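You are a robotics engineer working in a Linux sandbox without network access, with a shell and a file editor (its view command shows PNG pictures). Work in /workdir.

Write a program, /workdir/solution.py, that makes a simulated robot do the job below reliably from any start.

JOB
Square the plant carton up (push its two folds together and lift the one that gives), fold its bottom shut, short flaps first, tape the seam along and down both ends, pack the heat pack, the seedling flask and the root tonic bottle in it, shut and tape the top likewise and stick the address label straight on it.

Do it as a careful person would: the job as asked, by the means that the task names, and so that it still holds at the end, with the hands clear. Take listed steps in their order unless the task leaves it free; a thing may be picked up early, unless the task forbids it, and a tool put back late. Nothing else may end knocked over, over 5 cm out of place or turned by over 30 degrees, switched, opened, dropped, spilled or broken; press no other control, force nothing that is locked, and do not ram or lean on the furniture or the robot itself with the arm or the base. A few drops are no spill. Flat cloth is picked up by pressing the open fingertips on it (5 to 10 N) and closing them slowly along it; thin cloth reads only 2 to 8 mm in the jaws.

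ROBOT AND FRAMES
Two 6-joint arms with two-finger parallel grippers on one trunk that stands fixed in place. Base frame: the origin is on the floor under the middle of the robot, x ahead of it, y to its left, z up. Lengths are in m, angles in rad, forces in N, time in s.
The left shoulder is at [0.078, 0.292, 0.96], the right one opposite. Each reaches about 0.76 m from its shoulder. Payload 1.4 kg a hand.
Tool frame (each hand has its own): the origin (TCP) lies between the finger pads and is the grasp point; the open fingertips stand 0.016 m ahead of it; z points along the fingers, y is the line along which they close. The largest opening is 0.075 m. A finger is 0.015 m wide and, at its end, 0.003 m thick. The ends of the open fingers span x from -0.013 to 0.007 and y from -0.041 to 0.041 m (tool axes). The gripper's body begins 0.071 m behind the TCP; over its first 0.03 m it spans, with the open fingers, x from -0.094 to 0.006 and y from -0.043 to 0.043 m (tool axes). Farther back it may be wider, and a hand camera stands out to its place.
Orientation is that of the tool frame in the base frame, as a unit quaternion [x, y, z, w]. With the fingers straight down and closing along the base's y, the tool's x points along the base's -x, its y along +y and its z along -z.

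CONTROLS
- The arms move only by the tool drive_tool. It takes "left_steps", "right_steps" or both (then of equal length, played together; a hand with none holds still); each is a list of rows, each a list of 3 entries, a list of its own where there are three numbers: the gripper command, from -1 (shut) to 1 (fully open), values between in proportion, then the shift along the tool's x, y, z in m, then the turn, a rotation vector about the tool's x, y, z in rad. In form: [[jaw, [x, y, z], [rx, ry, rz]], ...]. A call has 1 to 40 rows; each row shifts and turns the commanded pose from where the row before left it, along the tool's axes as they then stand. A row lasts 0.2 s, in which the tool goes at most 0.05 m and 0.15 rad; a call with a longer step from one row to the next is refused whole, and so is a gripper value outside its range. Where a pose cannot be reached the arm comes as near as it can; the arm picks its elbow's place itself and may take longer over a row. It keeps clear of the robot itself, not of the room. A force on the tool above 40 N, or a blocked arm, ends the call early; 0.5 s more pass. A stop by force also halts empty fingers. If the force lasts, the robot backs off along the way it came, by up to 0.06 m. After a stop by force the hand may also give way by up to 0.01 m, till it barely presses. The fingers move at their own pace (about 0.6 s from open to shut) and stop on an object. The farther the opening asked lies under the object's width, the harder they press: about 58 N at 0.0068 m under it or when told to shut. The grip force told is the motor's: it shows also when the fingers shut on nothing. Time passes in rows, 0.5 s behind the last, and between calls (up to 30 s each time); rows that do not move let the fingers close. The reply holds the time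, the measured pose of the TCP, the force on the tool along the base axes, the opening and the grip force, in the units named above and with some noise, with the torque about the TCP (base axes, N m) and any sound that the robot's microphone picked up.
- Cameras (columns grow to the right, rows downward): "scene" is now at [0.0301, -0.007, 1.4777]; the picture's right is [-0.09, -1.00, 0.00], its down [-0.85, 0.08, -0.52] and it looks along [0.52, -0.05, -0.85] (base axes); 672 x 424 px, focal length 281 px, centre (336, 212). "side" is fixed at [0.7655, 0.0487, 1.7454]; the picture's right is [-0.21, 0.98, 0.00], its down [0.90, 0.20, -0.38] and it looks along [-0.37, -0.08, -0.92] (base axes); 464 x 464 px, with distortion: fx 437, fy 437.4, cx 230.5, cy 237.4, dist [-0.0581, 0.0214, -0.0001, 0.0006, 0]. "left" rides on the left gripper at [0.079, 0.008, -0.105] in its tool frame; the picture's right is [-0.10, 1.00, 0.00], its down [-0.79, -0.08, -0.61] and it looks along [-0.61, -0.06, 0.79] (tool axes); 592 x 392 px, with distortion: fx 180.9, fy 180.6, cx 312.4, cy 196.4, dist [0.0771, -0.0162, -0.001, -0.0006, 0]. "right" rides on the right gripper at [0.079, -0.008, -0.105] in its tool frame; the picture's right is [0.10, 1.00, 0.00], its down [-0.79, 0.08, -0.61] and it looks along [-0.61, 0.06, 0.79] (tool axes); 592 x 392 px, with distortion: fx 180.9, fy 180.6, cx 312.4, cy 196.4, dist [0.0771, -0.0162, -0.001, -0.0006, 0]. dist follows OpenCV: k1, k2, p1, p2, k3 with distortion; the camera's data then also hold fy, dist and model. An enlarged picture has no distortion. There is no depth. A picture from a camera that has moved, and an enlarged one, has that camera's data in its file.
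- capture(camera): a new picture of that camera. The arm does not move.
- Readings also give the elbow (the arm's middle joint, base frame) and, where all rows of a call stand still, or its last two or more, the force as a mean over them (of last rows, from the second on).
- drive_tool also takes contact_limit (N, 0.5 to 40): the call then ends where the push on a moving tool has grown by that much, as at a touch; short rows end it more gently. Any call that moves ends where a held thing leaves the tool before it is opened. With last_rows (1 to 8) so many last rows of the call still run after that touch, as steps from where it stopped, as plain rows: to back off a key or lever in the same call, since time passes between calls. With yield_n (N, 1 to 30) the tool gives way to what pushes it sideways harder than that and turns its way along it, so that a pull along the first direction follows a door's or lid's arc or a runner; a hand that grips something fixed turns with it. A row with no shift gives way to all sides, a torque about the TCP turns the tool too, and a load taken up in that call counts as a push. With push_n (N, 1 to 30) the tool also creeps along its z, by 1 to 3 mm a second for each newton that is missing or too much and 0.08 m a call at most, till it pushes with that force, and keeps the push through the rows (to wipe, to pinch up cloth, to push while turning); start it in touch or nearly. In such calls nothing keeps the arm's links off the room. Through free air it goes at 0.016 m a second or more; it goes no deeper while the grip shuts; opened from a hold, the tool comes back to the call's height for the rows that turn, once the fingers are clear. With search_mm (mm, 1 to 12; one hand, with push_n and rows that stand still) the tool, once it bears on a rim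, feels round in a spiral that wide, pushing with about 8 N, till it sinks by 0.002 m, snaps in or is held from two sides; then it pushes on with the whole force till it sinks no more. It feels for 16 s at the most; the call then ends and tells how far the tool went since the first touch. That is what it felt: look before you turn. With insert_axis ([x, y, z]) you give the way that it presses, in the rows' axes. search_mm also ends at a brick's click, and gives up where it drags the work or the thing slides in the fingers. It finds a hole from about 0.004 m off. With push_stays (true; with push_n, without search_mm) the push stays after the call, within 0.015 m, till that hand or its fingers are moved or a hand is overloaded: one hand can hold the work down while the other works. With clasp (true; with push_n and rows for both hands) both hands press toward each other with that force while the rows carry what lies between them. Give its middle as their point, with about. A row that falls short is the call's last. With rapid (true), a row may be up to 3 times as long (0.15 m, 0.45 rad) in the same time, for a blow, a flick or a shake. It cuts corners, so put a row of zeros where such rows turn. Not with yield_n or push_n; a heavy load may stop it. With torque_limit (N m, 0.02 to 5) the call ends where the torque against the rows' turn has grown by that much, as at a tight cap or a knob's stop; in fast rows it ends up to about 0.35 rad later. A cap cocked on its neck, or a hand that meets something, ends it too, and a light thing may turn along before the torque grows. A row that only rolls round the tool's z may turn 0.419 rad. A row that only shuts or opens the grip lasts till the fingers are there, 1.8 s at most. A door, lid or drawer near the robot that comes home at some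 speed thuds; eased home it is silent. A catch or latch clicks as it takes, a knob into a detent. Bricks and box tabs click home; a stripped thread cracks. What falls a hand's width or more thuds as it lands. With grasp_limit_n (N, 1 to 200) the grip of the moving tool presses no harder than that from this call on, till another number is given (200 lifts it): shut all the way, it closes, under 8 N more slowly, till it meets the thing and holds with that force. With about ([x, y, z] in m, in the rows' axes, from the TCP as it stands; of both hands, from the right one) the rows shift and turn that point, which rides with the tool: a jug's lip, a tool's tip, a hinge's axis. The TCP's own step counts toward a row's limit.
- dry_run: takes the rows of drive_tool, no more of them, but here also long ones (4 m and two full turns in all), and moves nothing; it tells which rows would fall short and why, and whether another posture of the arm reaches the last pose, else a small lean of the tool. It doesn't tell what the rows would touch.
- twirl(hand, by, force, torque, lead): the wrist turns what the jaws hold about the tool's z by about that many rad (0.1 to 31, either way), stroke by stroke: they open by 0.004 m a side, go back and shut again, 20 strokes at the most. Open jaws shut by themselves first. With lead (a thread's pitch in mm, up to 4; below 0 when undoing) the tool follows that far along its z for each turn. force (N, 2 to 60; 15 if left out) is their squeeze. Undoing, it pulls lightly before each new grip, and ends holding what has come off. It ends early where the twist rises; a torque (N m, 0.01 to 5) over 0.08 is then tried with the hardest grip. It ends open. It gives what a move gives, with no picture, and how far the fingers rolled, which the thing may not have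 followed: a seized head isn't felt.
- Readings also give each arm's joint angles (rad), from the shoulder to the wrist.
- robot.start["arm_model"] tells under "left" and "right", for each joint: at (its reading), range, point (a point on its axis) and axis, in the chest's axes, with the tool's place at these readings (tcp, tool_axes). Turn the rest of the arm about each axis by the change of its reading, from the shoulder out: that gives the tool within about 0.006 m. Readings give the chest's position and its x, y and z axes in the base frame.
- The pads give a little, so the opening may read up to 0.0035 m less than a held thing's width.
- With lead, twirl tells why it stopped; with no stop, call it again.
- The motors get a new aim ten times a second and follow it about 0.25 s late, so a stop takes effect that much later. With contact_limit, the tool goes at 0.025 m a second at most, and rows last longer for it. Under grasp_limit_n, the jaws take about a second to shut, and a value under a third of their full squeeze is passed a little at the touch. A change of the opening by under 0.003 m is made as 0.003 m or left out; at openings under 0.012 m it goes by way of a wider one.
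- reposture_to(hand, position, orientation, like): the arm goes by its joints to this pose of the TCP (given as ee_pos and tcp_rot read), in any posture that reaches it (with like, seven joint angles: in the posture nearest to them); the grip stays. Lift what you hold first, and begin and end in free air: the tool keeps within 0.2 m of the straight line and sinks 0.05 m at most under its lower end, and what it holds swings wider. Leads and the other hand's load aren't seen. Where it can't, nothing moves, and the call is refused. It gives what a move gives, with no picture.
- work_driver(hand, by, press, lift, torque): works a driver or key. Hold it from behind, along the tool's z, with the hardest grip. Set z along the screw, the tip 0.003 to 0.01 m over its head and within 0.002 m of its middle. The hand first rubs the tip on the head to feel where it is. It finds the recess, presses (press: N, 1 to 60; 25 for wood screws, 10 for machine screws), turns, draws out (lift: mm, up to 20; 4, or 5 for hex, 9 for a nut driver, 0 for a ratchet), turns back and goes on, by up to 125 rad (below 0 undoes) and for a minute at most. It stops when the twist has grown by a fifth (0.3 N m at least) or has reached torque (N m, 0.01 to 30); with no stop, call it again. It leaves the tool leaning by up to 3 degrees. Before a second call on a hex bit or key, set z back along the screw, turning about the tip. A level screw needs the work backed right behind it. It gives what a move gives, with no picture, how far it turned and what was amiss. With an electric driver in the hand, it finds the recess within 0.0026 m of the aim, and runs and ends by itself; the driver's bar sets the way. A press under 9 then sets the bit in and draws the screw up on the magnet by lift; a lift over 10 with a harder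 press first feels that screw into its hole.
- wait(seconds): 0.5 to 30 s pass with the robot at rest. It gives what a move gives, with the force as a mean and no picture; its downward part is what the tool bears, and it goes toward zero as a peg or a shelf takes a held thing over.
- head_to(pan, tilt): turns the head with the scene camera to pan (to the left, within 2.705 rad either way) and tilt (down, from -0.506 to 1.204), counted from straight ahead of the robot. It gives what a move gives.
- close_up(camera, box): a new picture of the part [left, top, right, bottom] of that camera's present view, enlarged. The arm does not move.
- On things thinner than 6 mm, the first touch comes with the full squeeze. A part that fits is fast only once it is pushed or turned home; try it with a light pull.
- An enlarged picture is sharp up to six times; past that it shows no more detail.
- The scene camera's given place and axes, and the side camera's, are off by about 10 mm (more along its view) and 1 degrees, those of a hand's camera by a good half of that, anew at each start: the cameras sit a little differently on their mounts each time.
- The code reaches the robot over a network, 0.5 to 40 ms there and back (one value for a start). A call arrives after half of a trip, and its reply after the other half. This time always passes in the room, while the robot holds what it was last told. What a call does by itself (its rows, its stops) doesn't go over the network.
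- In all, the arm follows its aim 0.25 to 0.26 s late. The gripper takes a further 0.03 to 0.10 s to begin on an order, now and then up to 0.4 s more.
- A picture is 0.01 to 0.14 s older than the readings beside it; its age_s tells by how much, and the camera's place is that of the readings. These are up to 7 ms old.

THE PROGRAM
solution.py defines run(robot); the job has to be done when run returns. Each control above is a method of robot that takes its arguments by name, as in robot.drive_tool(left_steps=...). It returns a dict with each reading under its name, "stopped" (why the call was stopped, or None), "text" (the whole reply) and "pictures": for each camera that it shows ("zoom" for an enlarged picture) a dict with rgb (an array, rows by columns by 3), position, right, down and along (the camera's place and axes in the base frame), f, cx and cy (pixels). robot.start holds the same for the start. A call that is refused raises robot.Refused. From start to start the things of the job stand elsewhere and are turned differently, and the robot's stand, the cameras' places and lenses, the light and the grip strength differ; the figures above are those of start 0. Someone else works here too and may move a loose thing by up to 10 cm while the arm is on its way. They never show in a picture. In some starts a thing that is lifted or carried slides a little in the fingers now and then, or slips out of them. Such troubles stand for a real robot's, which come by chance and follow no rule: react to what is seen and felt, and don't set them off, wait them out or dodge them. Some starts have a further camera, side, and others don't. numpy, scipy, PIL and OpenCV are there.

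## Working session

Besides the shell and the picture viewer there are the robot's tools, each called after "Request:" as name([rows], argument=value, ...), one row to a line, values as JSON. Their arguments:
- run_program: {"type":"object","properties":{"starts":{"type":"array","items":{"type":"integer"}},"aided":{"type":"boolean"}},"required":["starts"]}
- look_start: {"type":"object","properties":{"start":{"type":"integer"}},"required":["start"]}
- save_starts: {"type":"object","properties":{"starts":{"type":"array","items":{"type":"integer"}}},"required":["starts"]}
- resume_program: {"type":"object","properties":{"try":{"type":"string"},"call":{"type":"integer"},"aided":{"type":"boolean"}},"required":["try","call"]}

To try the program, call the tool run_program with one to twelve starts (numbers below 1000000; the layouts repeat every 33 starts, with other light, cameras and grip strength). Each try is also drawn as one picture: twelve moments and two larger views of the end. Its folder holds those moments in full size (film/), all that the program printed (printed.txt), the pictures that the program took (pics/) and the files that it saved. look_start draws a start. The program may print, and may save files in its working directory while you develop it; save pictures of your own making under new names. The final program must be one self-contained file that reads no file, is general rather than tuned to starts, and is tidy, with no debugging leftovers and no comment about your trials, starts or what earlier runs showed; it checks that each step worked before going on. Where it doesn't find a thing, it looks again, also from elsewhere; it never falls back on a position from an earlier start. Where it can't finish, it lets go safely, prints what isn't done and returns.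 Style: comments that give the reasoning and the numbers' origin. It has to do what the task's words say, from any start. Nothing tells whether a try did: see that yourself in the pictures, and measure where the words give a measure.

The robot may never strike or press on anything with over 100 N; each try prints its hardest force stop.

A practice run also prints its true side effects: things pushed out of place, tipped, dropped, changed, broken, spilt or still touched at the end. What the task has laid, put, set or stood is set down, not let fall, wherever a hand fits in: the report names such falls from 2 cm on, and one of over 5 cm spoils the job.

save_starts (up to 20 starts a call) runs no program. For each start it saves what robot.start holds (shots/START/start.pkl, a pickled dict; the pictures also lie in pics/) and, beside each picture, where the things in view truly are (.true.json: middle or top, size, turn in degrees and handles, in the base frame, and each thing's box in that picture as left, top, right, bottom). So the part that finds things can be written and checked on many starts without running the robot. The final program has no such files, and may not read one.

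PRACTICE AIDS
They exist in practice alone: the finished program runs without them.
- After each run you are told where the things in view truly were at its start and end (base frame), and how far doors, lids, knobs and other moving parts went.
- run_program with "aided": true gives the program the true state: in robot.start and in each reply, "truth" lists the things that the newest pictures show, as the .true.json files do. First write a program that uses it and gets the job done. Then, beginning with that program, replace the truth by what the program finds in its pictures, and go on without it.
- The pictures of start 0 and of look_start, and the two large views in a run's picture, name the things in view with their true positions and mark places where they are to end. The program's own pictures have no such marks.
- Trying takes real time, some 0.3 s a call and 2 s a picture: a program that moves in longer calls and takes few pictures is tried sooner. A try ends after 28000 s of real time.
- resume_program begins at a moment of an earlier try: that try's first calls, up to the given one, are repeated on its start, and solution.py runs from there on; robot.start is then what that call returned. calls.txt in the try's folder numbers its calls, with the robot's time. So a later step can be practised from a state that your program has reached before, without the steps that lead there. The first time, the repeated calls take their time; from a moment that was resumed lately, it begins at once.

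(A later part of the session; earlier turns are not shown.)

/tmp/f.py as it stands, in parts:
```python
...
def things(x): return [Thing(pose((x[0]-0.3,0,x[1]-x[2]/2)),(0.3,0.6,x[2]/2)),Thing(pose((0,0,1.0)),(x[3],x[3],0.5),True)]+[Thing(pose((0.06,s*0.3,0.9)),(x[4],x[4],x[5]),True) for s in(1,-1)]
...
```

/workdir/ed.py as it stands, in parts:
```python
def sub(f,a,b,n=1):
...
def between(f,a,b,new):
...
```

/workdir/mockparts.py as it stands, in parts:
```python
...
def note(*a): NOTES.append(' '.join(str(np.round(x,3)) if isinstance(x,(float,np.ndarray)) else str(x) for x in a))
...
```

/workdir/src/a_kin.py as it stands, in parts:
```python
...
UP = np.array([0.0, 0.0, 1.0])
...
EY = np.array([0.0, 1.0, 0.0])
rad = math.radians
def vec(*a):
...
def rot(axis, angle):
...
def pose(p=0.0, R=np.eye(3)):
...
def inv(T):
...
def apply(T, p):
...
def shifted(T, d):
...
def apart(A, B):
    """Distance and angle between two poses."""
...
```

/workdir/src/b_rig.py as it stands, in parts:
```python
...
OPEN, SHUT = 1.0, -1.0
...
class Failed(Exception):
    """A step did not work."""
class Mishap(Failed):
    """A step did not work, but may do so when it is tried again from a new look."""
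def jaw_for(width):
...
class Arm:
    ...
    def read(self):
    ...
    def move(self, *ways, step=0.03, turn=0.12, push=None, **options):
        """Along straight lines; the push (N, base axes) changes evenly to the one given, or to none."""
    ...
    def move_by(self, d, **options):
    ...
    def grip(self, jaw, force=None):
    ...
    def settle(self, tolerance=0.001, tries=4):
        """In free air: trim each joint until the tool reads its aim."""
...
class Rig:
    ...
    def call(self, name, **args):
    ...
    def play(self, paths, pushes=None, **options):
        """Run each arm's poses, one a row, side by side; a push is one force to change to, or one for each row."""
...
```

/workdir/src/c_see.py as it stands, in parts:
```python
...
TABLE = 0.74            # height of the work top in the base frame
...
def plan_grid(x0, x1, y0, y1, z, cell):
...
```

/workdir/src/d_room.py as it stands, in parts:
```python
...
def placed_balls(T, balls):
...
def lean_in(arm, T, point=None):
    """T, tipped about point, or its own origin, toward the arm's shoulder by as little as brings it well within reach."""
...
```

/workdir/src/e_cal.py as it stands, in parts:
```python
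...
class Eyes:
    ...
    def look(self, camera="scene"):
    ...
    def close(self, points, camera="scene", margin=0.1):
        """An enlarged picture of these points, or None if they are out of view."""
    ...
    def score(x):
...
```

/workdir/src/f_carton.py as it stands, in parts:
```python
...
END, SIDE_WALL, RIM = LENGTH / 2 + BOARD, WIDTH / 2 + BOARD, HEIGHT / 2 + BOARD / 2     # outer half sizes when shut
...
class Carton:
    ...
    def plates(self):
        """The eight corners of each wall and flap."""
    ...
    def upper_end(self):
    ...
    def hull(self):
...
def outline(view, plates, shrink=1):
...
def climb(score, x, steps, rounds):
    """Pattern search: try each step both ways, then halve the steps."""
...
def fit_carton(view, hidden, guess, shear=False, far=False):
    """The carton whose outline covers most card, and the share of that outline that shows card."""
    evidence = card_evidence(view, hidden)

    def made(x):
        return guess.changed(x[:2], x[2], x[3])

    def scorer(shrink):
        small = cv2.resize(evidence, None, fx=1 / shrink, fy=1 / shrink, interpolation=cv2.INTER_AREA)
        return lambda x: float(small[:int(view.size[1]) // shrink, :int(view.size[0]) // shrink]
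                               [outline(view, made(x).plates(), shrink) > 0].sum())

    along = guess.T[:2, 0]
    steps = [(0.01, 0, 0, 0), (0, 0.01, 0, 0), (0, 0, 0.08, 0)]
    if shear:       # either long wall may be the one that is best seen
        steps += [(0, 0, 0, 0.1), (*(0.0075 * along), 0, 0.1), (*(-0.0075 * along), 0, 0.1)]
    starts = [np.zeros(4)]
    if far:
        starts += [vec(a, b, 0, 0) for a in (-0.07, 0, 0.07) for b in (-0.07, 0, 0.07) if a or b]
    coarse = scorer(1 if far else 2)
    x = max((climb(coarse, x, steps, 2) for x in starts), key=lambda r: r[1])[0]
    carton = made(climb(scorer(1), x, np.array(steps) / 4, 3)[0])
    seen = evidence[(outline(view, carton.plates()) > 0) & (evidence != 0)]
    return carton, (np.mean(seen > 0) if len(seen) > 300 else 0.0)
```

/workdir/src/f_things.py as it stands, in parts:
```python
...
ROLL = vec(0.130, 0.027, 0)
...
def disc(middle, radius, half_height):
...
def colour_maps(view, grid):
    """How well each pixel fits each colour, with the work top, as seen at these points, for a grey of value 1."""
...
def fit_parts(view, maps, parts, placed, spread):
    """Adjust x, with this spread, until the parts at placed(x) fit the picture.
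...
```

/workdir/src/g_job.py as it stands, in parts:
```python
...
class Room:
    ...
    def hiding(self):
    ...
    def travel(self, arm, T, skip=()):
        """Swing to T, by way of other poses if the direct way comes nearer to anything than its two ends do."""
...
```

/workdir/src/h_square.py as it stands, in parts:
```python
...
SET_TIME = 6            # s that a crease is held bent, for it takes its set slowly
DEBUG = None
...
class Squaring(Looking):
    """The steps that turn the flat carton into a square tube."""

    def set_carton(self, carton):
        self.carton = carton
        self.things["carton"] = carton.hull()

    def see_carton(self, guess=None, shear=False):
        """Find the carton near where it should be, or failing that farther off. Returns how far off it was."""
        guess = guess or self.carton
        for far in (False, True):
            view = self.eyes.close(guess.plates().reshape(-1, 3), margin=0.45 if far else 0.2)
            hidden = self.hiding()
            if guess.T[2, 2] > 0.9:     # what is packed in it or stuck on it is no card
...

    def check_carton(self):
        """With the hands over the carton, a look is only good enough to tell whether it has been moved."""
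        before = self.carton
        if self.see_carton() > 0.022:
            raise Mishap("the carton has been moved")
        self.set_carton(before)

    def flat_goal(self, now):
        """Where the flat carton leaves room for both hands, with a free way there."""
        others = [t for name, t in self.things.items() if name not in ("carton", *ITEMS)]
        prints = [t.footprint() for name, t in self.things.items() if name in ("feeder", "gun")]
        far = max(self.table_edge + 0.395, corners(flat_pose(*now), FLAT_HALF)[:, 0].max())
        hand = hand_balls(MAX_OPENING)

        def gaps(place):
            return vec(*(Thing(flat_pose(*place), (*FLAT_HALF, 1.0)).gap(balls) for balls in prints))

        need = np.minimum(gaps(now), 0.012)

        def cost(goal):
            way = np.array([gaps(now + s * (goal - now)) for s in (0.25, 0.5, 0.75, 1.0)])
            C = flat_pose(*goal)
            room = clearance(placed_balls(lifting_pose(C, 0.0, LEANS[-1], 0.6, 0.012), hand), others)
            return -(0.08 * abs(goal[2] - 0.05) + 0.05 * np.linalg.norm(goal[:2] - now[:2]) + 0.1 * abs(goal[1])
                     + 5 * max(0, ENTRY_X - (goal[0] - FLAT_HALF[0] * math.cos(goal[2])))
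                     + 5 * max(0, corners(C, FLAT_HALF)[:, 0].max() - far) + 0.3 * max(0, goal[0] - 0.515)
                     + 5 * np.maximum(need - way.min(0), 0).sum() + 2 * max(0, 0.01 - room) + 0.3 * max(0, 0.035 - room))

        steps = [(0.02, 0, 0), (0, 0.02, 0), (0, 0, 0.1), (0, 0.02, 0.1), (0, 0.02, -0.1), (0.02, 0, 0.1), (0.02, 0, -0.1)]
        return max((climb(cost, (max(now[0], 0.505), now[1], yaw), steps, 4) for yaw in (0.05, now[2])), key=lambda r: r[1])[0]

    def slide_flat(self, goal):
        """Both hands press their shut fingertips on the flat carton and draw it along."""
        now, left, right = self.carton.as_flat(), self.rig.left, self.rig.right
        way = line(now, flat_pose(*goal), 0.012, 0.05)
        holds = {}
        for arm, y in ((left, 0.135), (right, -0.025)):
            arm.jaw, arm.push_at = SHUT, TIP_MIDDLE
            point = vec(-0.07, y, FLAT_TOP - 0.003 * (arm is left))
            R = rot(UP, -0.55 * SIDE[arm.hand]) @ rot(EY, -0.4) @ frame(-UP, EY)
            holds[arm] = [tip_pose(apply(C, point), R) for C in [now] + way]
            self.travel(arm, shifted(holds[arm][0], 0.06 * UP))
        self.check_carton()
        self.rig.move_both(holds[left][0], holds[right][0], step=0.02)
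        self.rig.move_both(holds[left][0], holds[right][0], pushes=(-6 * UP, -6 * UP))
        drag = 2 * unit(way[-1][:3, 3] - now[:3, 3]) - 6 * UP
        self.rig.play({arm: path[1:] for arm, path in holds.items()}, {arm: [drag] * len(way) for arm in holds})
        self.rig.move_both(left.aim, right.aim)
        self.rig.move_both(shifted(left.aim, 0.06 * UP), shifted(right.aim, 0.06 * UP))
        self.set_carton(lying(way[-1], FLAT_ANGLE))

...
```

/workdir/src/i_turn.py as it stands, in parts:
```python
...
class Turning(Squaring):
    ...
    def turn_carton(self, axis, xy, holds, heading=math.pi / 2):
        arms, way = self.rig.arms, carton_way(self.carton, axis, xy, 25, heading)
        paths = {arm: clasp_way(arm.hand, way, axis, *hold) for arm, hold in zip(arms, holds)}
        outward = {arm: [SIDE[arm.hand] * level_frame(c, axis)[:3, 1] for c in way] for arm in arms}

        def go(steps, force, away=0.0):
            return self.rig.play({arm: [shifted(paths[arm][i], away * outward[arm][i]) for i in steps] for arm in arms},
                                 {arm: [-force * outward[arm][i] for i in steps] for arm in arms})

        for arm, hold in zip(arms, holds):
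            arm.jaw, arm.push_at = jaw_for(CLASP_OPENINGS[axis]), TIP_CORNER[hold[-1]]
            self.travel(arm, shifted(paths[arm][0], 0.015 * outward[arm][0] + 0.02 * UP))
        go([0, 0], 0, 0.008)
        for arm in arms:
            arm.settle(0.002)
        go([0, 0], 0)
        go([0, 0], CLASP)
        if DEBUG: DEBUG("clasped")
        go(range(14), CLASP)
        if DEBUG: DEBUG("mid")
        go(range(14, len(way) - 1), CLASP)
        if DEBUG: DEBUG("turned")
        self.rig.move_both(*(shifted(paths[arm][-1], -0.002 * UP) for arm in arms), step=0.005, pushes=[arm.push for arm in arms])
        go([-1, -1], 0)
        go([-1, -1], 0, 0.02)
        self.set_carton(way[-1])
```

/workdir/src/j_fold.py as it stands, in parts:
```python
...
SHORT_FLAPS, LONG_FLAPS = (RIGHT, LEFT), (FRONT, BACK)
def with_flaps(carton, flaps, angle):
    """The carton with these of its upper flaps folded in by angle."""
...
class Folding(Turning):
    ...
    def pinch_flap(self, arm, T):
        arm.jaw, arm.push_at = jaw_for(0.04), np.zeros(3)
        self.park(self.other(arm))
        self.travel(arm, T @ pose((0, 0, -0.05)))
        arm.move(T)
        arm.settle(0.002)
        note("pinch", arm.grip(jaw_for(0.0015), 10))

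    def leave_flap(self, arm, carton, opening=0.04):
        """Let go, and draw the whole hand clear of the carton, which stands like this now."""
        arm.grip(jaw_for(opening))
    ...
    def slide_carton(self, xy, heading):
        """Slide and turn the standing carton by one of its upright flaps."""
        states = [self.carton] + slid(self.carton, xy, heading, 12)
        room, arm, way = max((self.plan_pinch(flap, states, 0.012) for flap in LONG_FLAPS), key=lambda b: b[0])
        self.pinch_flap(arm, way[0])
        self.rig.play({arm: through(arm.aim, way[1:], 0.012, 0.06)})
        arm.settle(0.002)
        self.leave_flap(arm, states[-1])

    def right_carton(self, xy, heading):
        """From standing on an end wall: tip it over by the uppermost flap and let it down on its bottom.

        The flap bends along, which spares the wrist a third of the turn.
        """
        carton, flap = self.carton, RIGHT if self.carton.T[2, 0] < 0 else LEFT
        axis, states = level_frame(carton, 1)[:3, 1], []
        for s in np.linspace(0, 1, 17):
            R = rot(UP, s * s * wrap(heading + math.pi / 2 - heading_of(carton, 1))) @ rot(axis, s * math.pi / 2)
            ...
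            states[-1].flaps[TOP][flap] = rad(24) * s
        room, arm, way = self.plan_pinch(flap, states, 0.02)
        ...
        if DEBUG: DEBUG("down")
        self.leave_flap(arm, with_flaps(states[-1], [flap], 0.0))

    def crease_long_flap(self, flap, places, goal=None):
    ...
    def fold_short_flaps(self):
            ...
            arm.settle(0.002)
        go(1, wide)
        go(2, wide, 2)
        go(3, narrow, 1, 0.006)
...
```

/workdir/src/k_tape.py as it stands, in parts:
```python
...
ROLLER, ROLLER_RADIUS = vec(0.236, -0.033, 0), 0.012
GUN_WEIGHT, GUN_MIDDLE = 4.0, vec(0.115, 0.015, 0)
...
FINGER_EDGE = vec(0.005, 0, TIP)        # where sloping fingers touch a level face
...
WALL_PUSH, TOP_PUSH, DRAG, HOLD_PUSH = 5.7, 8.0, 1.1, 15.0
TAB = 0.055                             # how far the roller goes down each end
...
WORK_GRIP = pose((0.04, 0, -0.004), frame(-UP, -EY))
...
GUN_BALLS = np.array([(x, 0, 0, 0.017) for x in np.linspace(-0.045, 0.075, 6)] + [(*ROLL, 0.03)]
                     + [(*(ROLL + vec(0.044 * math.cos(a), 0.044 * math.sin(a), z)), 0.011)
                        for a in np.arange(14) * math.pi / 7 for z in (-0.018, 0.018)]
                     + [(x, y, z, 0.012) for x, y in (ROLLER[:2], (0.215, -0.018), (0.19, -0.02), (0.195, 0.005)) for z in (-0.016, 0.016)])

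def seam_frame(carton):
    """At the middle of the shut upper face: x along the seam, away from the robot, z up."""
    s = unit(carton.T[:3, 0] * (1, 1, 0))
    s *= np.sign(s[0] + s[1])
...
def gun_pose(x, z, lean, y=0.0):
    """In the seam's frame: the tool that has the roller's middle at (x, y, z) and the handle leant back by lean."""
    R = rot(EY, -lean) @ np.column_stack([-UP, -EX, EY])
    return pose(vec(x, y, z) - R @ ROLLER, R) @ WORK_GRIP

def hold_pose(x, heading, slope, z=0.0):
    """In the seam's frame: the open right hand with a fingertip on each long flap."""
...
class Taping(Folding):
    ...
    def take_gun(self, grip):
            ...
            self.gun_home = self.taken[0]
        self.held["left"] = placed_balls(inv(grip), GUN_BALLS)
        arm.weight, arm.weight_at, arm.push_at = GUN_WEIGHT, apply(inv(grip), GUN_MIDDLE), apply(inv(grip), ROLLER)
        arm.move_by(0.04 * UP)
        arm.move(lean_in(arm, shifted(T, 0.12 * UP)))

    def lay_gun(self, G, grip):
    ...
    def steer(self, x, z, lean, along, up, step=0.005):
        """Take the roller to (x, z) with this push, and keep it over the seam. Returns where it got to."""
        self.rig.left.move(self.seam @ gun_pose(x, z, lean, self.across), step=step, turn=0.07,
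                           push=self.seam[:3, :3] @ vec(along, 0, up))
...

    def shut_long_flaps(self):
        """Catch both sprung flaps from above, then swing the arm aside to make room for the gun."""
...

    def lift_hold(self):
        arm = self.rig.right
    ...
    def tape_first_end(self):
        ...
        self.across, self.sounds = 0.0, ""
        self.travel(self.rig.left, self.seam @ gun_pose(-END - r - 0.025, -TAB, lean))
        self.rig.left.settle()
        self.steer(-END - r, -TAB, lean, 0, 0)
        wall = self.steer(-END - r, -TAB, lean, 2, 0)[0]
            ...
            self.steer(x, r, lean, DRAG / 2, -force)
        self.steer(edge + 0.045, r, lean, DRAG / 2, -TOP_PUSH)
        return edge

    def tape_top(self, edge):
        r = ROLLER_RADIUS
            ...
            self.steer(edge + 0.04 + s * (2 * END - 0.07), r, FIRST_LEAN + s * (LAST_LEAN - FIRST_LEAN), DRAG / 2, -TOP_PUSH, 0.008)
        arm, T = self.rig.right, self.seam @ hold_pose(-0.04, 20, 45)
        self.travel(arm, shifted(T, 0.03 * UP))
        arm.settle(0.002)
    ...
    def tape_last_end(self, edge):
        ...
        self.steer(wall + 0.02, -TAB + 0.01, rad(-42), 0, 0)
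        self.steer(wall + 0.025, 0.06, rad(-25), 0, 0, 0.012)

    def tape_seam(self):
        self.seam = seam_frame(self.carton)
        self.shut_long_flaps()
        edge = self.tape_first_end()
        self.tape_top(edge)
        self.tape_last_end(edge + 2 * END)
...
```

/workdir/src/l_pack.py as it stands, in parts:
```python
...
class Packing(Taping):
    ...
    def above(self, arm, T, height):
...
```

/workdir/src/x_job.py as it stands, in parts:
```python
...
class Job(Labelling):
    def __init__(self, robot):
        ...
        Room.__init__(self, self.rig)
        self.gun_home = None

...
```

```bash
cd /workdir && ./lg 87 37 steer 60 150 | sed -n 1,46p; cat lg
```

```text
[383] steer [-0.0902  0.012   0.1396  0.55   -1.    ] [-0.0812  0.0032  0.0183] None
[384] steer [-0.0902  0.012   0.1396  0.55   -4.    ] [-0.083   0.0008  0.0169] rip
[385] steer [-0.0902  0.012   0.1396  0.55   -8.    ] [-0.0836 -0.      0.015 ] None
[386] steer [-0.0572  0.012   0.1396  0.55   -8.    ] [-0.054  -0.0019  0.0147] rip
[390] steer [-0.0308  0.012  -0.0698  0.55   -8.    ] [-0.0291  0.0009  0.0133] rip
[391] steer [ 0.0006  0.012  -0.2793  0.55   -8.    ] [ 0.0018 -0.0001  0.0121] rip, rip
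[392] steer [ 0.032   0.012  -0.4887  0.55   -8.    ] [0.0305 0.0027 0.0103] rip
[393] steer [ 0.0634  0.012  -0.6981  0.55   -8.    ] [0.0574 0.0047 0.0083] rip, rip
[394] steer [ 0.0948  0.012  -0.9076  0.55   -8.    ] [0.0939 0.001  0.0061] rip
[400] steer [ 0.1108  0.012  -0.9076  0.55   -8.    ] [0.1082 0.0004 0.0063] None
[401] steer [ 0.1108  0.012  -0.9076  0.55   -2.5   ] [0.1074 0.0002 0.0083] None
[402] steer [ 0.1148  0.0083 -0.9076  0.55   -2.5   ] [ 0.1143 -0.0001  0.0082] None
[403] steer [ 0.1188  0.0083 -0.9076  0.55   -2.5   ] [ 0.1187 -0.0013  0.008 ] None
[404] steer [ 0.1228  0.0083 -0.9076  0.55   -2.5   ] [ 0.124  -0.0009  0.0078] None
[405] steer [ 0.1268  0.0083 -0.9076  0.55   -2.5   ] [ 0.1296 -0.0002  0.0072] None
[406] steer [ 0.1308  0.0083 -0.9076  0.55   -2.5   ] [ 0.1389 -0.0003 -0.0033] None
[407] steer [ 0.1368 -0.012  -0.9076 -1.     -0.55  ] [ 0.138  -0.0017 -0.0144] None
[408] steer [ 0.1368 -0.012  -0.9076 -3.     -0.55  ] [ 0.1362 -0.0009 -0.0145] None
[409] steer [ 0.1362 -0.012  -0.9076 -5.7    -0.55  ] [ 0.1339 -0.0009 -0.0193] rip
[410] steer [ 0.1362 -0.035  -0.9076 -5.7    -0.55  ] [ 0.1335 -0.0001 -0.0338] None
[411] steer [ 0.1362 -0.055  -0.9076 -5.7    -0.55  ] [ 0.1333  0.0002 -0.053 ] rip
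[412] steer [ 0.1362 -0.055  -0.9076  0.      0.    ] [ 0.1386  0.0021 -0.0579] None
[413] steer [ 0.1562 -0.045  -0.733   0.      0.    ] [ 0.1581  0.0012 -0.0543] None
[414] steer [ 0.1612  0.06   -0.4363  0.      0.    ] [ 0.1669 -0.0015  0.0546] snap
[626] steer [-0.1255 -0.055   0.1396  0.      0.    ] [-0.1264 -0.0013 -0.0538] None
[627] steer [-0.1255 -0.055   0.1396  2.      0.    ] [-0.1146  0.0001 -0.0506] None
[628] steer [-0.1146 -0.055   0.1396  4.      0.    ] [-0.1126 -0.0004 -0.0521] None
[629] steer [-0.1146 -0.055   0.1396  5.7     0.55  ] [-0.111  -0.0002 -0.0515] rip
[630] steer [-0.1146 -0.04    0.1396  5.7     1.1   ] [-0.1104 -0.0021 -0.0342] snap, rip
[631] steer [-0.1146 -0.022   0.1396  5.7     1.1   ] [-0.1102 -0.0009 -0.0166] rip
[632] steer [-0.1146 -0.008   0.1396  5.7     1.1   ] [-0.1104  0.0006 -0.003 ] rip
[633] steer [-0.1146 -0.008   0.1396  2.      1.1   ] [-0.1124  0.0003 -0.003 ] None
[634] steer [-0.1124 -0.004   0.1396  2.      1.1   ] [-0.1119  0.0003  0.0012] None
[635] steer [-0.1124  0.      0.1396  2.      1.1   ] [-0.1119  0.0001  0.0026] None
[636] steer [-0.1124  0.004   0.1396  2.      1.1   ] [-0.1067 -0.0028  0.0121] rip
[637] steer [-0.1124  0.008   0.1396  2.      1.1   ] [-0.1035 -0.0012  0.0169] None
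[638] steer [-0.0924  0.012   0.1396  0.55   -1.    ] [-0.0874  0.0025  0.0177] None
[639] steer [-0.0924  0.012   0.1396  0.55   -4.    ] [-0.0908  0.0028  0.0156] None
[640] steer [-0.0924  0.012   0.1396  0.55   -8.    ] [-0.0917  0.0008  0.014 ] None
[641] steer [-0.0594  0.012   0.1396  0.55   -8.    ] [-0.0612 -0.0013  0.0135] rip
[645] steer [-0.033   0.012  -0.0698  0.55   -8.    ] [-0.0343  0.0008  0.0121] rip, rip
[646] steer [-0.0016  0.012  -0.2793  0.55   -8.    ] [-0.0054  0.0028  0.0106] rip
[647] steer [ 0.0298  0.012  -0.4887  0.55   -8.    ] [0.0237 0.002  0.0088] rip, rip
[648] steer [ 0.0612  0.012  -0.6981  0.55   -8.    ] [0.0549 0.0023 0.0075] rip
[649] steer [ 0.0926  0.012  -0.9076  0.55   -8.    ] [ 0.09   -0.0014  0.0059] rip
[655] steer [ 0.1086  0.012  -0.9076  0.55   -8.    ] [0.1066 0.0003 0.0055] None
#!/bin/bash
# ./lg RUN START [pattern] [n]
f=$(ls -d /workdir/runs/$(printf %03d $1)_start$2)/log.txt
grep -E "${3:-.}" $f | grep -v '^    \|^  File\|^Traceback' | tail -${4:-30} | cut -c1-${5:-200}
```

```bash
cd /workdir && for s in 36 37 39 42; do ./lg 87 $s "\] carton" 40 200 | awk '{printf "%s/%s/%s ", $3,$(NF-2),$NF}'; echo; done; sed -n 1,200p src/c_see.py | grep -n "def \|class " ; grep -n "class Eyes" -A60 src/e_cal.py | head -80
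```

```text
False/0.941/0.0029 False/0.941/0.0067 False/0.943/0.0035 False/0.944/0.0011 False/0.943/0.0000 False/0.944/0.0006 False/0.943/0.0006 False/0.945/0.0006 False/0.998/0.0036 False/0.995/0.0038 False/0.994/0.0031 False/0.940/0.0244 False/0.890/0.0063 False/0.952/0.0075 False/0.994/0.0031 False/0.994/0.0038 False/0.995/0.0031 False/0.939/0.0233 False/0.888/0.0060 False/0.904/0.0144 False/0.938/0.0091 False/0.924/0.0069 False/0.923/0.0007 False/0.928/0.0006 False/0.943/0.0018 False/0.930/0.0019 False/0.913/0.0025 False/0.917/0.0274 False/0.913/0.2197 True/0.909/0.2198 
False/0.964/0.0019 False/0.963/0.0000 False/0.963/0.0000 False/0.963/0.0000 False/0.963/0.0000 False/0.967/0.0025 False/0.965/0.0112 False/0.961/0.0031 False/0.952/0.0062 False/0.953/0.0012 False/0.953/0.0018 False/0.965/0.0024 False/0.928/0.0058 False/0.915/0.0044 False/0.981/0.0040 False/0.915/0.0324 False/0.947/0.0297 False/0.947/0.0013 False/0.920/0.0151 False/0.956/0.0017 False/0.933/0.0074 False/0.964/0.0044 False/0.972/0.0040 False/0.972/0.0000 False/0.897/0.0398 
False/0.957/0.0022 False/0.958/0.0000 False/0.958/0.0000 False/0.958/0.0010 False/0.960/0.0010 False/0.996/0.0012 False/0.902/0.0012 False/0.957/0.0031 False/0.908/0.0056 False/0.957/0.0075 False/0.916/0.0056 False/0.957/0.0062 False/0.938/0.0056 False/0.958/0.0069 False/0.943/0.0056 False/0.956/0.0069 False/0.953/0.0056 
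False/0.945/0.0025 False/0.946/0.0019 False/0.946/0.0006 False/0.946/0.0006 False/0.945/0.0013 False/0.996/0.0041 False/0.924/0.0103 False/0.954/0.0153 False/0.928/0.0119 False/0.954/0.0168 False/0.922/0.0119 False/0.954/0.0168 False/0.924/0.0103 False/0.954/0.0153 False/0.924/0.0119 False/0.954/0.0168 
7:class View:
10:    def __init__(self, picture, T=None):
21:    def project(self, points, T=None):
33:    def rays(self, pixels):
39:    def on_plane(self, pixels, z):
43:    def sample(self, image, points):
48:    def box_round(self, points, margin=0.1):
55:def blur(image, sigma):
59:def hsv_of(rgb):
70:def warmth(rgb):
76:def along_edges(edges, spacing=0.008):
88:def find_edges(view, image, points, tangents, inward, reach, least, usable=None):
115:def robust_fit(residual, x, sigma, rounds=3, scale=0.7):
128:def nudged(T, x):
133:def flat_pose(x, y, yaw, z=TABLE):
146:def flat_edges():
162:def card_mask(view):
167:def plan_grid(x0, x1, y0, y1, z, cell):
172:def find_rectangle(mask, grid, half, yaws, rim):
189:def find_flat(view):
197:def fit_flat(view, guess):
11:class Eyes:
12-    """Pictures with their cameras' corrected places."""
13-
14-    def __init__(self, rig):
15-        self.rig = rig
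16-        self.fix = {"scene": np.eye(4)}     # scene: a correction in the base frame, as the head keeps still
17-        self.wide = {}                      # each camera's last whole view, without its picture's pixels
18-        self.mount = {}                     # hand: the true camera pose in the true tool frame
19-
20-    def placed(self, camera, picture):
21-        view = View(picture)
22-        if camera == "scene":
23-            view.T = self.fix["scene"] @ view.T
24-        else:
25-            told = inv(self.rig.arm(camera).motor_pose()) @ view.T
26-            view.T = self.rig.arm(camera).read() @ self.fix.get(camera, np.eye(4)) @ told
27-        return view
28-
29-    def look(self, camera="scene"):
30-        picture = self.rig.picture(camera)
31-        self.wide[camera] = View(picture)
32-        if camera != "scene":
33-            self.mount[camera] = inv(self.rig.arm(camera).motor_pose()) @ self.wide[camera].T
34-        return self.placed(camera, picture)
35-
36-    def lens(self, camera):
37-        """The camera's whole view as it now stands, to aim with; it holds no new picture."""
38-        view = copy.copy(self.wide[camera])
39-        if camera == "scene":
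40-            view.T = self.fix["scene"] @ view.T
41-        else:
42-            view.T = self.rig.arm(camera).read() @ self.fix.get(camera, np.eye(4)) @ self.mount[camera]
43-        return view
44-
45-    def close(self, points, camera="scene", margin=0.1):
46-        """An enlarged picture of these points, or None if they are out of view."""
47-        box = self.lens(camera).box_round(points, margin)
48-        if min(box[2] - box[0], box[3] - box[1]) < 12:
49-            return None
50-        return self.placed(camera, self.rig.picture(camera, box))
51-
52-
53-def corners(C, half, z0=0.0, z1=None):
54-    return apply(C, [(a * half[0], b * half[1], z) for a in (-1, 1) for b in (-1, 1)
55-                     for z in ([z0] if z1 is None else [z0, z1])])
56-
57-
58-def calibration_poses(hand, C, count):
59-    """Hand poses that look at the carton from well above the things, as unlike in their joints as may be."""
60-    rng, poses = np.random.default_rng(0), []
61-    for _ in range(20000):
62-        camera = C[:3, 3] + rng.uniform((-0.25, -0.25, 0.24), (0.05, 0.25, 0.40))
63-        sight = C[:3, 3] + rng.normal(0, 0.03, 3) * (1, 1, 0) - camera
64-        R = frame(sight, rot(UP, rng.uniform(-2, 2)) @ EY) @ rot(EY, rng.uniform(0.1, 0.3))
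65-        T = pose(camera - R @ HAND_CAMERA, R)
66-        q, margin = ik(hand, T)
67-        if margin > 0.12 and T[2, 3] > 0.90 and T[0, 3] > 0.25 and SIDE[hand] * T[1, 3] > -0.15 and q[2] < 2.4:
68-            poses.append((T, q))
69-            if len(poses) == 200:
70-                break
71-    chosen = [poses[0]]
```

```bash
cd /workdir && for s in 36 37; do ./lg 87 $s "\] pinch 0\." 40 200 | awk '{printf "%s ", $NF}'; echo; done; cat > /tmp/p.py <<'E'
from ed import *
# carton hypotheses
sub('src/f_carton.py','"""The carton whose outline covers most card, and the share of that outline that shows card."""',
 '"""The carton whose outline covers most card, the share of that outline that shows card, and its score."""')
sub('src/f_carton.py','''    carton = made(climb(scorer(1), x, np.array(steps) / 4, 3)[0])
    seen = evidence[(outline(view, carton.plates()) > 0) & (evidence != 0)]
    return carton, (np.mean(seen > 0) if len(seen) > 300 else 0.0)''','''    x, score = climb(scorer(1), x, np.array(steps) / 4, 3)
    seen = evidence[(outline(view, made(x).plates()) > 0) & (evidence != 0)]
    return made(x), (np.mean(seen > 0) if len(seen) > 300 else 0.0), score''')
between('src/h_square.py','    def set_carton(self, carton):','    def check_carton(self):','''    def set_carton(self, carton, *or_else):
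        """The state that the carton should be in, and those that it is in if the last move failed."""
        self.carton, self.or_else = carton, or_else
        self.things["carton"] = carton.hull()

    def see_carton(self, shear=False):
        """Find the carton near where it should be, or failing that farther off. Returns how far off it was."""
        guesses = (self.carton, *self.or_else)
        for far in (False, True):
            view = self.eyes.close(np.vstack([c.plates().reshape(-1, 3) for c in guesses]), margin=0.45 if far else 0.2)
            hidden = self.hiding()
            if self.carton.T[2, 2] > 0.9:       # what is packed in it or stuck on it is no card
                hidden = np.vstack([hidden, vec(*(self.carton.T[:3, 3] + RIM * UP), 0.04)])
            fits = [fit_carton(view, hidden, guess, shear, far) for guess in guesses]
            carton, fill, _ = max(fits, key=lambda fit: fit[2])
            off = np.abs(carton.plates() - self.carton.plates()).max()
            note("carton", far, carton.T[:3, 3], math.degrees(carton.angle), [int(f[2]) for f in fits], "fill %.3f off %.4f" % (fill, off))
            if fill > 0.8 and (far or off < 0.04):
                self.set_carton(carton)
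                return off
        raise Failed("the carton is not to be seen")

''')
sub('src/i_turn.py','''        go([0, 0], 0, 0.008)
''','''        self.check_carton()
        self.set_carton(self.carton, way[-1])
        go([0, 0], 0, 0.008)
''')
sub('src/i_turn.py','        self.set_carton(way[-1])\n','        self.set_carton(way[-1], way[0])\n')
sub('src/j_fold.py','''        self.pinch_flap(arm, way[0])
        self.rig.play({arm: way[1:9]})''','''        upright = with_flaps(states[-1], [flap], 0.0)
        self.pinch_flap(arm, way[0])
        self.set_carton(carton, upright)
        self.rig.play({arm: way[1:9]})''')
sub('src/j_fold.py','''        self.leave_flap(arm, with_flaps(states[-1], [flap], 0.0))
''','''        self.leave_flap(arm, upright)
        self.set_carton(upright, carton)
''')
E
python /tmp/p.py; cat ed.py; cat mj; sed -n 1,200p mockparts.py
```

```text
0.0026 0.0033 
0.0032 0.0029 0.003 0.0032 0.003 0.0027 
def sub(f,a,b,n=1):
    f='/workdir/src/'+f if '/' not in f else f
    s=open(f).read();assert a in s,(f,a);open(f,'w').write(s.replace(a,b) if n==0 else s.replace(a,b,n))
def between(f,a,b,new):
    f='/workdir/src/'+f if '/' not in f else f
    s=open(f).read();i=s.index(a);j=s.index(b,i) if b else len(s);open(f,'w').write(s[:i]+new+s[j:])
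#!/usr/bin/env python3
"""./mj [-v] [-sN] starts... : the job (its first N steps) on the mock"""
import os
os.environ['OMP_NUM_THREADS']='1'
import sys,time
exec(open('/workdir/tools.py').read())
cv2.setNumThreads(1)
V='-v' in sys.argv;N=next((int(a[2:]) for a in sys.argv if a.startswith('-s')),99)
K=next((a[2:].split(',') for a in sys.argv if a.startswith('-k')),[])
def one(s):
    w=mock(s);t0=time.time();out=[];im=None
    for n,step in enumerate(Job.STEPS[:N]):
        WARN.clear();NOTES.clear();err=''
        try: getattr(w,step)();w.look_round()
        except Failed as e: err=' FAILED '+str(e)+' @'+'>'.join(f.name for f in traceback.extract_tb(e.__traceback__)[1:])
        except Exception as e: err=' EXC '+traceback.format_exc()[-300:]
        for k in list(WARN):
            if k[0].startswith('pin_lower') and 'told' in k[1] and WARN[k]>-0.008 or k[1].endswith('told far') and WARN[k]>-0.16 or k[1]=='told arms' and WARN[k]>0.02: del WARN[k]
        ks=[x for x in NOTES if x.split()[0] in K]
        if WARN or err or V or ks: out.append('   %s: %s%s %s'%(step,warns(),err,' | '.join(ks))+(''.join('\n        '+x for x in NOTES if not x.startswith('steer')) if V else ''))
        if n<2: im=draw(w,str(s))
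        if err: break
    return '%d (%.0fs)'%(s,time.time()-t0)+'\n'.join(out),im
if __name__=='__main__':
    from multiprocessing import Pool
    S=[int(a) for a in sys.argv[1:] if a[0]!='-'] or range(33);ims=[]
    for s in S: layout(s)
    with Pool(2) as p:
        for r,im in p.imap(one,S): print(r,flush=True);ims.append(im)
    tile(ims,5,330)
def _see(self,guess=None,shear=False):
    if guess is not None: self.set_carton(guess)
    return 0.0
Job.see_carton=_see
Job.see_thing=lambda self,*a:0.0
def see_flat(eyes):
    C=_MW.carton.as_flat();return vec(C[0,3],C[1,3],math.atan2(C[1,0],C[0,0])),None
def note(*a): NOTES.append(' '.join(str(np.round(x,3)) if isinstance(x,(float,np.ndarray)) else str(x) for x in a))
def _pick(self,arm,name,grip,width,force):
    arm.jaw=SHUT;arm.load,self.taken=name,(self.places[name],grip);self.lifted(name)
Job.pick_up=_pick
Job.gun_home=None
```

```bash
cd /workdir && cat > /tmp/p.py <<'E'
from ed import *
between('src/h_square.py','    def check_carton(self):','    def flat_goal(self, now):','''    def check_carton(self):
        """With the hands over the carton, a look is only good enough to tell whether it has been moved.

        If the free look after such an alarm finds it in the same place, the hands misled, and they would again.
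        """
        before = self.carton
        if apart(before.T, self.alarm_at)[0] > 0.008:
            try:
                moved = self.see_carton() > 0.022
            except Failed:
                moved = True
            if moved:
                self.alarm_at = before.T
                raise Mishap("the carton has been moved")
            self.set_carton(before)

''')
sub('src/h_square.py','''square tube."""

''','''square tube."""

    alarm_at = np.eye(4)

''')
sub('src/k_tape.py','''    """In the seam's frame: the tool that has the roller's middle at (x, y, z) and the handle leant back by lean."""''',
'''    """In the seam's frame: the gun with the roller's middle at (x, y, z) and the handle leant back by lean."""''')
sub('src/k_tape.py','R @ ROLLER, R) @ WORK_GRIP','R @ ROLLER, R)')
sub('src/k_tape.py','''

def seam_frame(carton):''','''ROLL_FACE = [("green", disc(ROLL + 0.025 * UP, 0.037, 0.0), True), ("tape", disc(ROLL + 0.025 * UP, 0.054, 0.0), True)]


def seam_frame(carton):''')
sub('src/k_tape.py','''        self.held["left"] = placed_balls(inv(grip), GUN_BALLS)
        arm.weight, arm.weight_at, arm.push_at = GUN_WEIGHT, apply(inv(grip), GUN_MIDDLE), apply(inv(grip), ROLLER)
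        arm.move_by(0.04 * UP)
        arm.move(lean_in(arm, shifted(T, 0.12 * UP)))
''','''        self.hold_gun(grip)
        arm.move_by(0.04 * UP)
        arm.move(lean_in(arm, shifted(T, 0.12 * UP)))

    def hold_gun(self, grip):
        arm = self.rig.left
        self.taken, self.held["left"] = (self.taken[0], grip), placed_balls(inv(grip), GUN_BALLS)
        arm.weight, arm.weight_at, arm.push_at = GUN_WEIGHT, apply(inv(grip), GUN_MIDDLE), apply(inv(grip), ROLLER)

    def see_grip(self):
        """The work grip as it really is: the gun can slide and tilt between the pads, and its roll shows how far."""
        T, view = self.rig.left.read(), self.eyes.look("left")
        maps = colour_maps(view, plan_grid(0.3, 0.6, -0.2, 0.2, TABLE, 0.01))

        def gun(x):
            return T @ inv(pose(WORK_GRIP[:3, 3] + (x[0], 0, x[1]), rot(EY, x[2]) @ WORK_GRIP[:3, :3]))

        G, share = max((fit_parts(view, maps, ROLL_FACE, lambda x: gun(x + (slide, 0, tilt)), (0.01, 0.003, 0.1))
                        for slide in (0, -0.008, -0.016, 0.008) for tilt in (0, -0.08, -0.16, 0.08)), key=lambda fit: fit[1])
        note("grip", (inv(G) @ T)[:3, 3] - WORK_GRIP[:3, 3], "roller", apply(WORK_GRIP @ inv(T) @ G, ROLLER) - ROLLER, "share %.2f" % share)
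        if DEBUG: DEBUG("grip")
        if share < 0.1:
            raise Mishap("the gun sits badly in the hand")
        return inv(G) @ T
''')
sub('src/k_tape.py','self.rig.left.move(self.seam @ gun_pose(x, z, lean, self.across), step','self.rig.left.move(self.seam @ gun_pose(x, z, lean, self.across) @ self.taken[1], step')
between('src/k_tape.py','    def shut_long_flaps(self):','    def lift_hold(self):','''    def expect_tape(self, stretch, rips):
        """The tape rips off its roll audibly for every 2 cm that are laid."""
        note("rips", stretch, self.sounds.count("rip"))
        if self.sounds.count("rip") >= rips:
            self.taped.add((self.carton.upper_end(), stretch))
        self.sounds = ""
        if (self.carton.upper_end(), stretch) not in self.taped:
            raise Mishap("the tape did not take on the " + stretch)

    def shut_long_flaps(self):
        """Catch both sprung flaps from above. Near their free edges they take less force to hold down."""
        arm, S = self.rig.right, self.seam
        arm.jaw, arm.push_at = OPEN, FINGER_EDGE
        self.travel(arm, S @ hold_pose(0.04, 10, 45, 0.09))
        self.check_carton()
        arm.move(S @ hold_pose(0.04, 10, 45, 0.06))
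        arm.settle()
        arm.move(S @ hold_pose(0.04, 10, 45, 0.042), step=0.006)
        for z, opening, force in ((0.03, 0.075, 7), (0.015, 0.075, 10), (0.006, 0.05, 12), (0.0, 0.05, 13)):
            arm.jaw = jaw_for(opening)
            arm.move(S @ hold_pose(0.04, 10, 45, z), step=0.005, push=-force * UP)
        self.set_carton(with_flaps(self.carton, LONG_FLAPS, math.pi / 2), self.carton)
        self.rig.call("wait", seconds=SET_TIME)
        note("shut", apply(inv(S) @ arm.read(), FINGER_EDGE))
        if apply(inv(S) @ arm.read(), FINGER_EDGE)[2] > 0.015:
            raise Mishap("the long flaps do not shut")

    def hold_aside(self):
        """Swing the holding arm aside to make room for the gun."""
        arm = self.rig.right
        arm.jaw = OPEN
        arm.move(self.seam @ hold_pose(0.04, 60, 28), turn=0.06, push=-11 * UP)
        arm.move(arm.aim, push=-HOLD_PUSH * UP)
        note("held", apply(inv(self.seam) @ arm.read(), FINGER_EDGE))

''')
sub('src/k_tape.py','''        self.travel(self.rig.left, self.seam @ gun_pose(-END - r - 0.025, -TAB, lean))
        self.rig.left.settle()
''','''        near = self.seam @ gun_pose(-END - r - 0.025, -TAB, lean)
        self.travel(self.rig.left, near @ self.taken[1])
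        self.hold_gun(self.see_grip())
        self.rig.left.move(near @ self.taken[1])
        self.rig.left.settle(0.0015, 3)
''')
sub('src/k_tape.py','''        self.steer(edge + 0.045, r, lean, DRAG / 2, -TOP_PUSH)
''','''        self.steer(edge + 0.045, r, lean, DRAG / 2, -TOP_PUSH)
        self.expect_tape("near end", 2)
        self.see_grip()
''')
sub('src/k_tape.py','''        arm, T = self.rig.right, self.seam @ hold_pose(-0.04, 20, 45)
''','''        self.expect_tape("top", 4)
        self.see_grip()
        arm, T = self.rig.right, self.seam @ hold_pose(-0.04, 20, 45)
''')
sub('src/k_tape.py','''rad(-25), 0, 0, 0.012)
''','''rad(-25), 0, 0, 0.012)
        self.expect_tape("far end", 1)
''')
sub('src/k_tape.py','''        self.shut_long_flaps()
''','''        self.shut_long_flaps()
        self.hold_aside()
''')
sub('src/x_job.py','self.gun_home = None','self.gun_home, self.taped = None, set()')
sub('src/j_fold.py','''        note("pinch", arm.grip(jaw_for(0.0015), 10))
''','''        note("pinch", arm.grip(jaw_for(0.0015), 10))
        if arm.opening() < 0.002:
            raise Mishap("the jaws missed the flap")
''')
sub('src/j_fold.py','''        arm.move(T)
        arm.settle(0.002)
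''','''        self.check_carton()
        arm.move(T)
        arm.settle(0.002)
''')
sub('src/j_fold.py','''        go(1, wide)
        go(2, wide, 2)''','''        self.check_carton()
        go(1, wide)
        go(2, wide, 2)''')
E
python /tmp/p.py; cat >> mockparts.py <<'E'
Job.taped=set()
Job.see_grip=lambda self:self.taken[1]
Job.expect_tape=lambda self,*a:None
Job.check_carton=lambda self:None
E
sed -n 60,122p tools.py
```

```text
def things0(start):
    t=truth0(start);out={}
    for k in ('heat pack','seedling flask','root tonic bottle','label feeder','address label','green tape gun'):
        if k in t: out[k]=Thing(flat_pose(*t[k]['centre'][:2],rad(t[k]['yaw']),t[k]['centre'][2]),np.array(t[k]['size'])/2,k[0] in 'sr')
    return out
def job0(start):
    w=Job.__new__(Job);names={'heat pack':'heat pack','seedling flask':'flask','root tonic bottle':'bottle','label feeder':'feeder','address label':'label','green tape gun':'gun'}
    w.things={names[k]:t for k,t in things0(start).items()}
    l=w.things['label'];w.things['feeder']=Thing(pose(l.T[:3,3]*(1,1,0)+(0,0,0.7775),l.T[:3,:3])@pose((0,0.026,0)),(0.06,0.059,0.0375))
    return w
def offline(n,name,start=None):
    w=loadck(n,name,start);return w,w.rig.left,w.rig.right

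import traceback
WARN={};NOTES=[]
def _warn(kind,v):
    fn=[f for f in traceback.extract_stack() if '/src/' in f.filename and '/b_rig' not in f.filename and '/g_job' not in f.filename]
    k=(fn[-1].name+':%d'%fn[-1].lineno if fn else '?',kind);WARN[k]=min(WARN.get(k,9),v)
def _setreply(rig):
    for a in rig.arms:
        T=fk(a.hand,a.solve(a.aim)[0]);rig.reply[a.hand+'_ee_pos']=T[:3,3];rig.reply[a.hand+'_tcp_rot']=Rotation.from_matrix(T[:3,:3]).as_quat()
        rig.reply[a.hand+'_opening']=max((a.jaw+1)/2*MAX_OPENING,getattr(a,'holds',0));rig.reply[a.hand+'_contact_force']=[0,0,0]
def _mockplay(self,paths,pushes=None,**o):
    w=self.job;n=max(len(p) for p in paths.values())
    for i in range(n):
        for a,p in paths.items():
            f=(pushes or {}).get(a);f=np.zeros(3) if f is None else np.asarray(f,float)
            a.push=f[i] if f.ndim==2 else a.push+(f-a.push)/(n-i)
            a.told=a.command(p[min(i,len(p)-1)],a.push)
        T={a:body_balls(a.hand,a.told,(a.jaw+1)/2*MAX_OPENING) for a in self.arms};g=balls_gap(*T.values())
        if g<0.03: _warn('told arms',g)
        for a in paths:
            if own_gap(T[a])<0.01: _warn(a.hand+' told own',own_gap(T[a]))
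            if ik(a.hand,a.told)[1]<0.01: _warn(a.hand+' told margin',ik(a.hand,a.told)[1])
            if apart(a.told,a.aim)[0]>0.12: _warn(a.hand+' told far',-apart(a.told,a.aim)[0])
        _setreply(self);B={a:w.balls(a) for a in self.arms}
        g=balls_gap(*B.values())
        if g<-0.004: _warn('arms',g)
        for a in paths:
            if a.margin(a.aim)<0.03: _warn(a.hand+' margin',a.margin(a.aim))
            if own_gap(B[a])<0.02: _warn(a.hand+' own',own_gap(B[a]))
            for k,t in w.things.items():
                if k!='carton' and t.gap(B[a])<0.003: _warn(a.hand+' '+k,t.gap(B[a]))
    self.rows+=n+3
    return None
def warns():
    m={}
    for (fn,kind),v in WARN.items(): k=(fn.split(':')[0],kind);m[k]=min(m.get(k,9),v)
    return '; '.join('%s %s %.3f'%(*k,v) for k,v in m.items())
def why(w,arm,way,cartons,op):
    names=['joint','own','table']+[k for k in w.things if k!='carton'];out=[]
    depth=(TIP-hand_balls(op)[:,2])/0.07
    for T,c in zip(way,cartons):
        g=w.gaps(arm,T,('arm','carton'),op);cg=c.gaps(w.balls(arm,T,op)[len(w.held[arm.hand]):]);cg[:len(depth)]=np.where(depth>0.2,cg[:len(depth)]/np.clip(depth,0.2,1),1)
        q=arm.solve(T)[0];m=np.minimum(q-Q_LOW,Q_HIGH-q);n=names[g.argmin()]
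        if n=='joint': n='q%d'%(m.argmin()+1) if m.min()/8<g.min()+1e-4 else 'reach'
        out.append('%s %.0f'%((n,g.min()*1000) if g.min()<cg.min() else ('c%d'%cg.argmin(),cg.min()*1000)))
    return ' | '.join(out)
def views(n,start):
    out={}
    for tag,d,t,h,T in pickle.load(open(rundir(n,start)+'/views.pkl','rb')):
        v=View.__new__(View);v.__dict__.update(d);v.truth=t;v.hiding=h;v.tools=T;out[tag]=v
    return out
```

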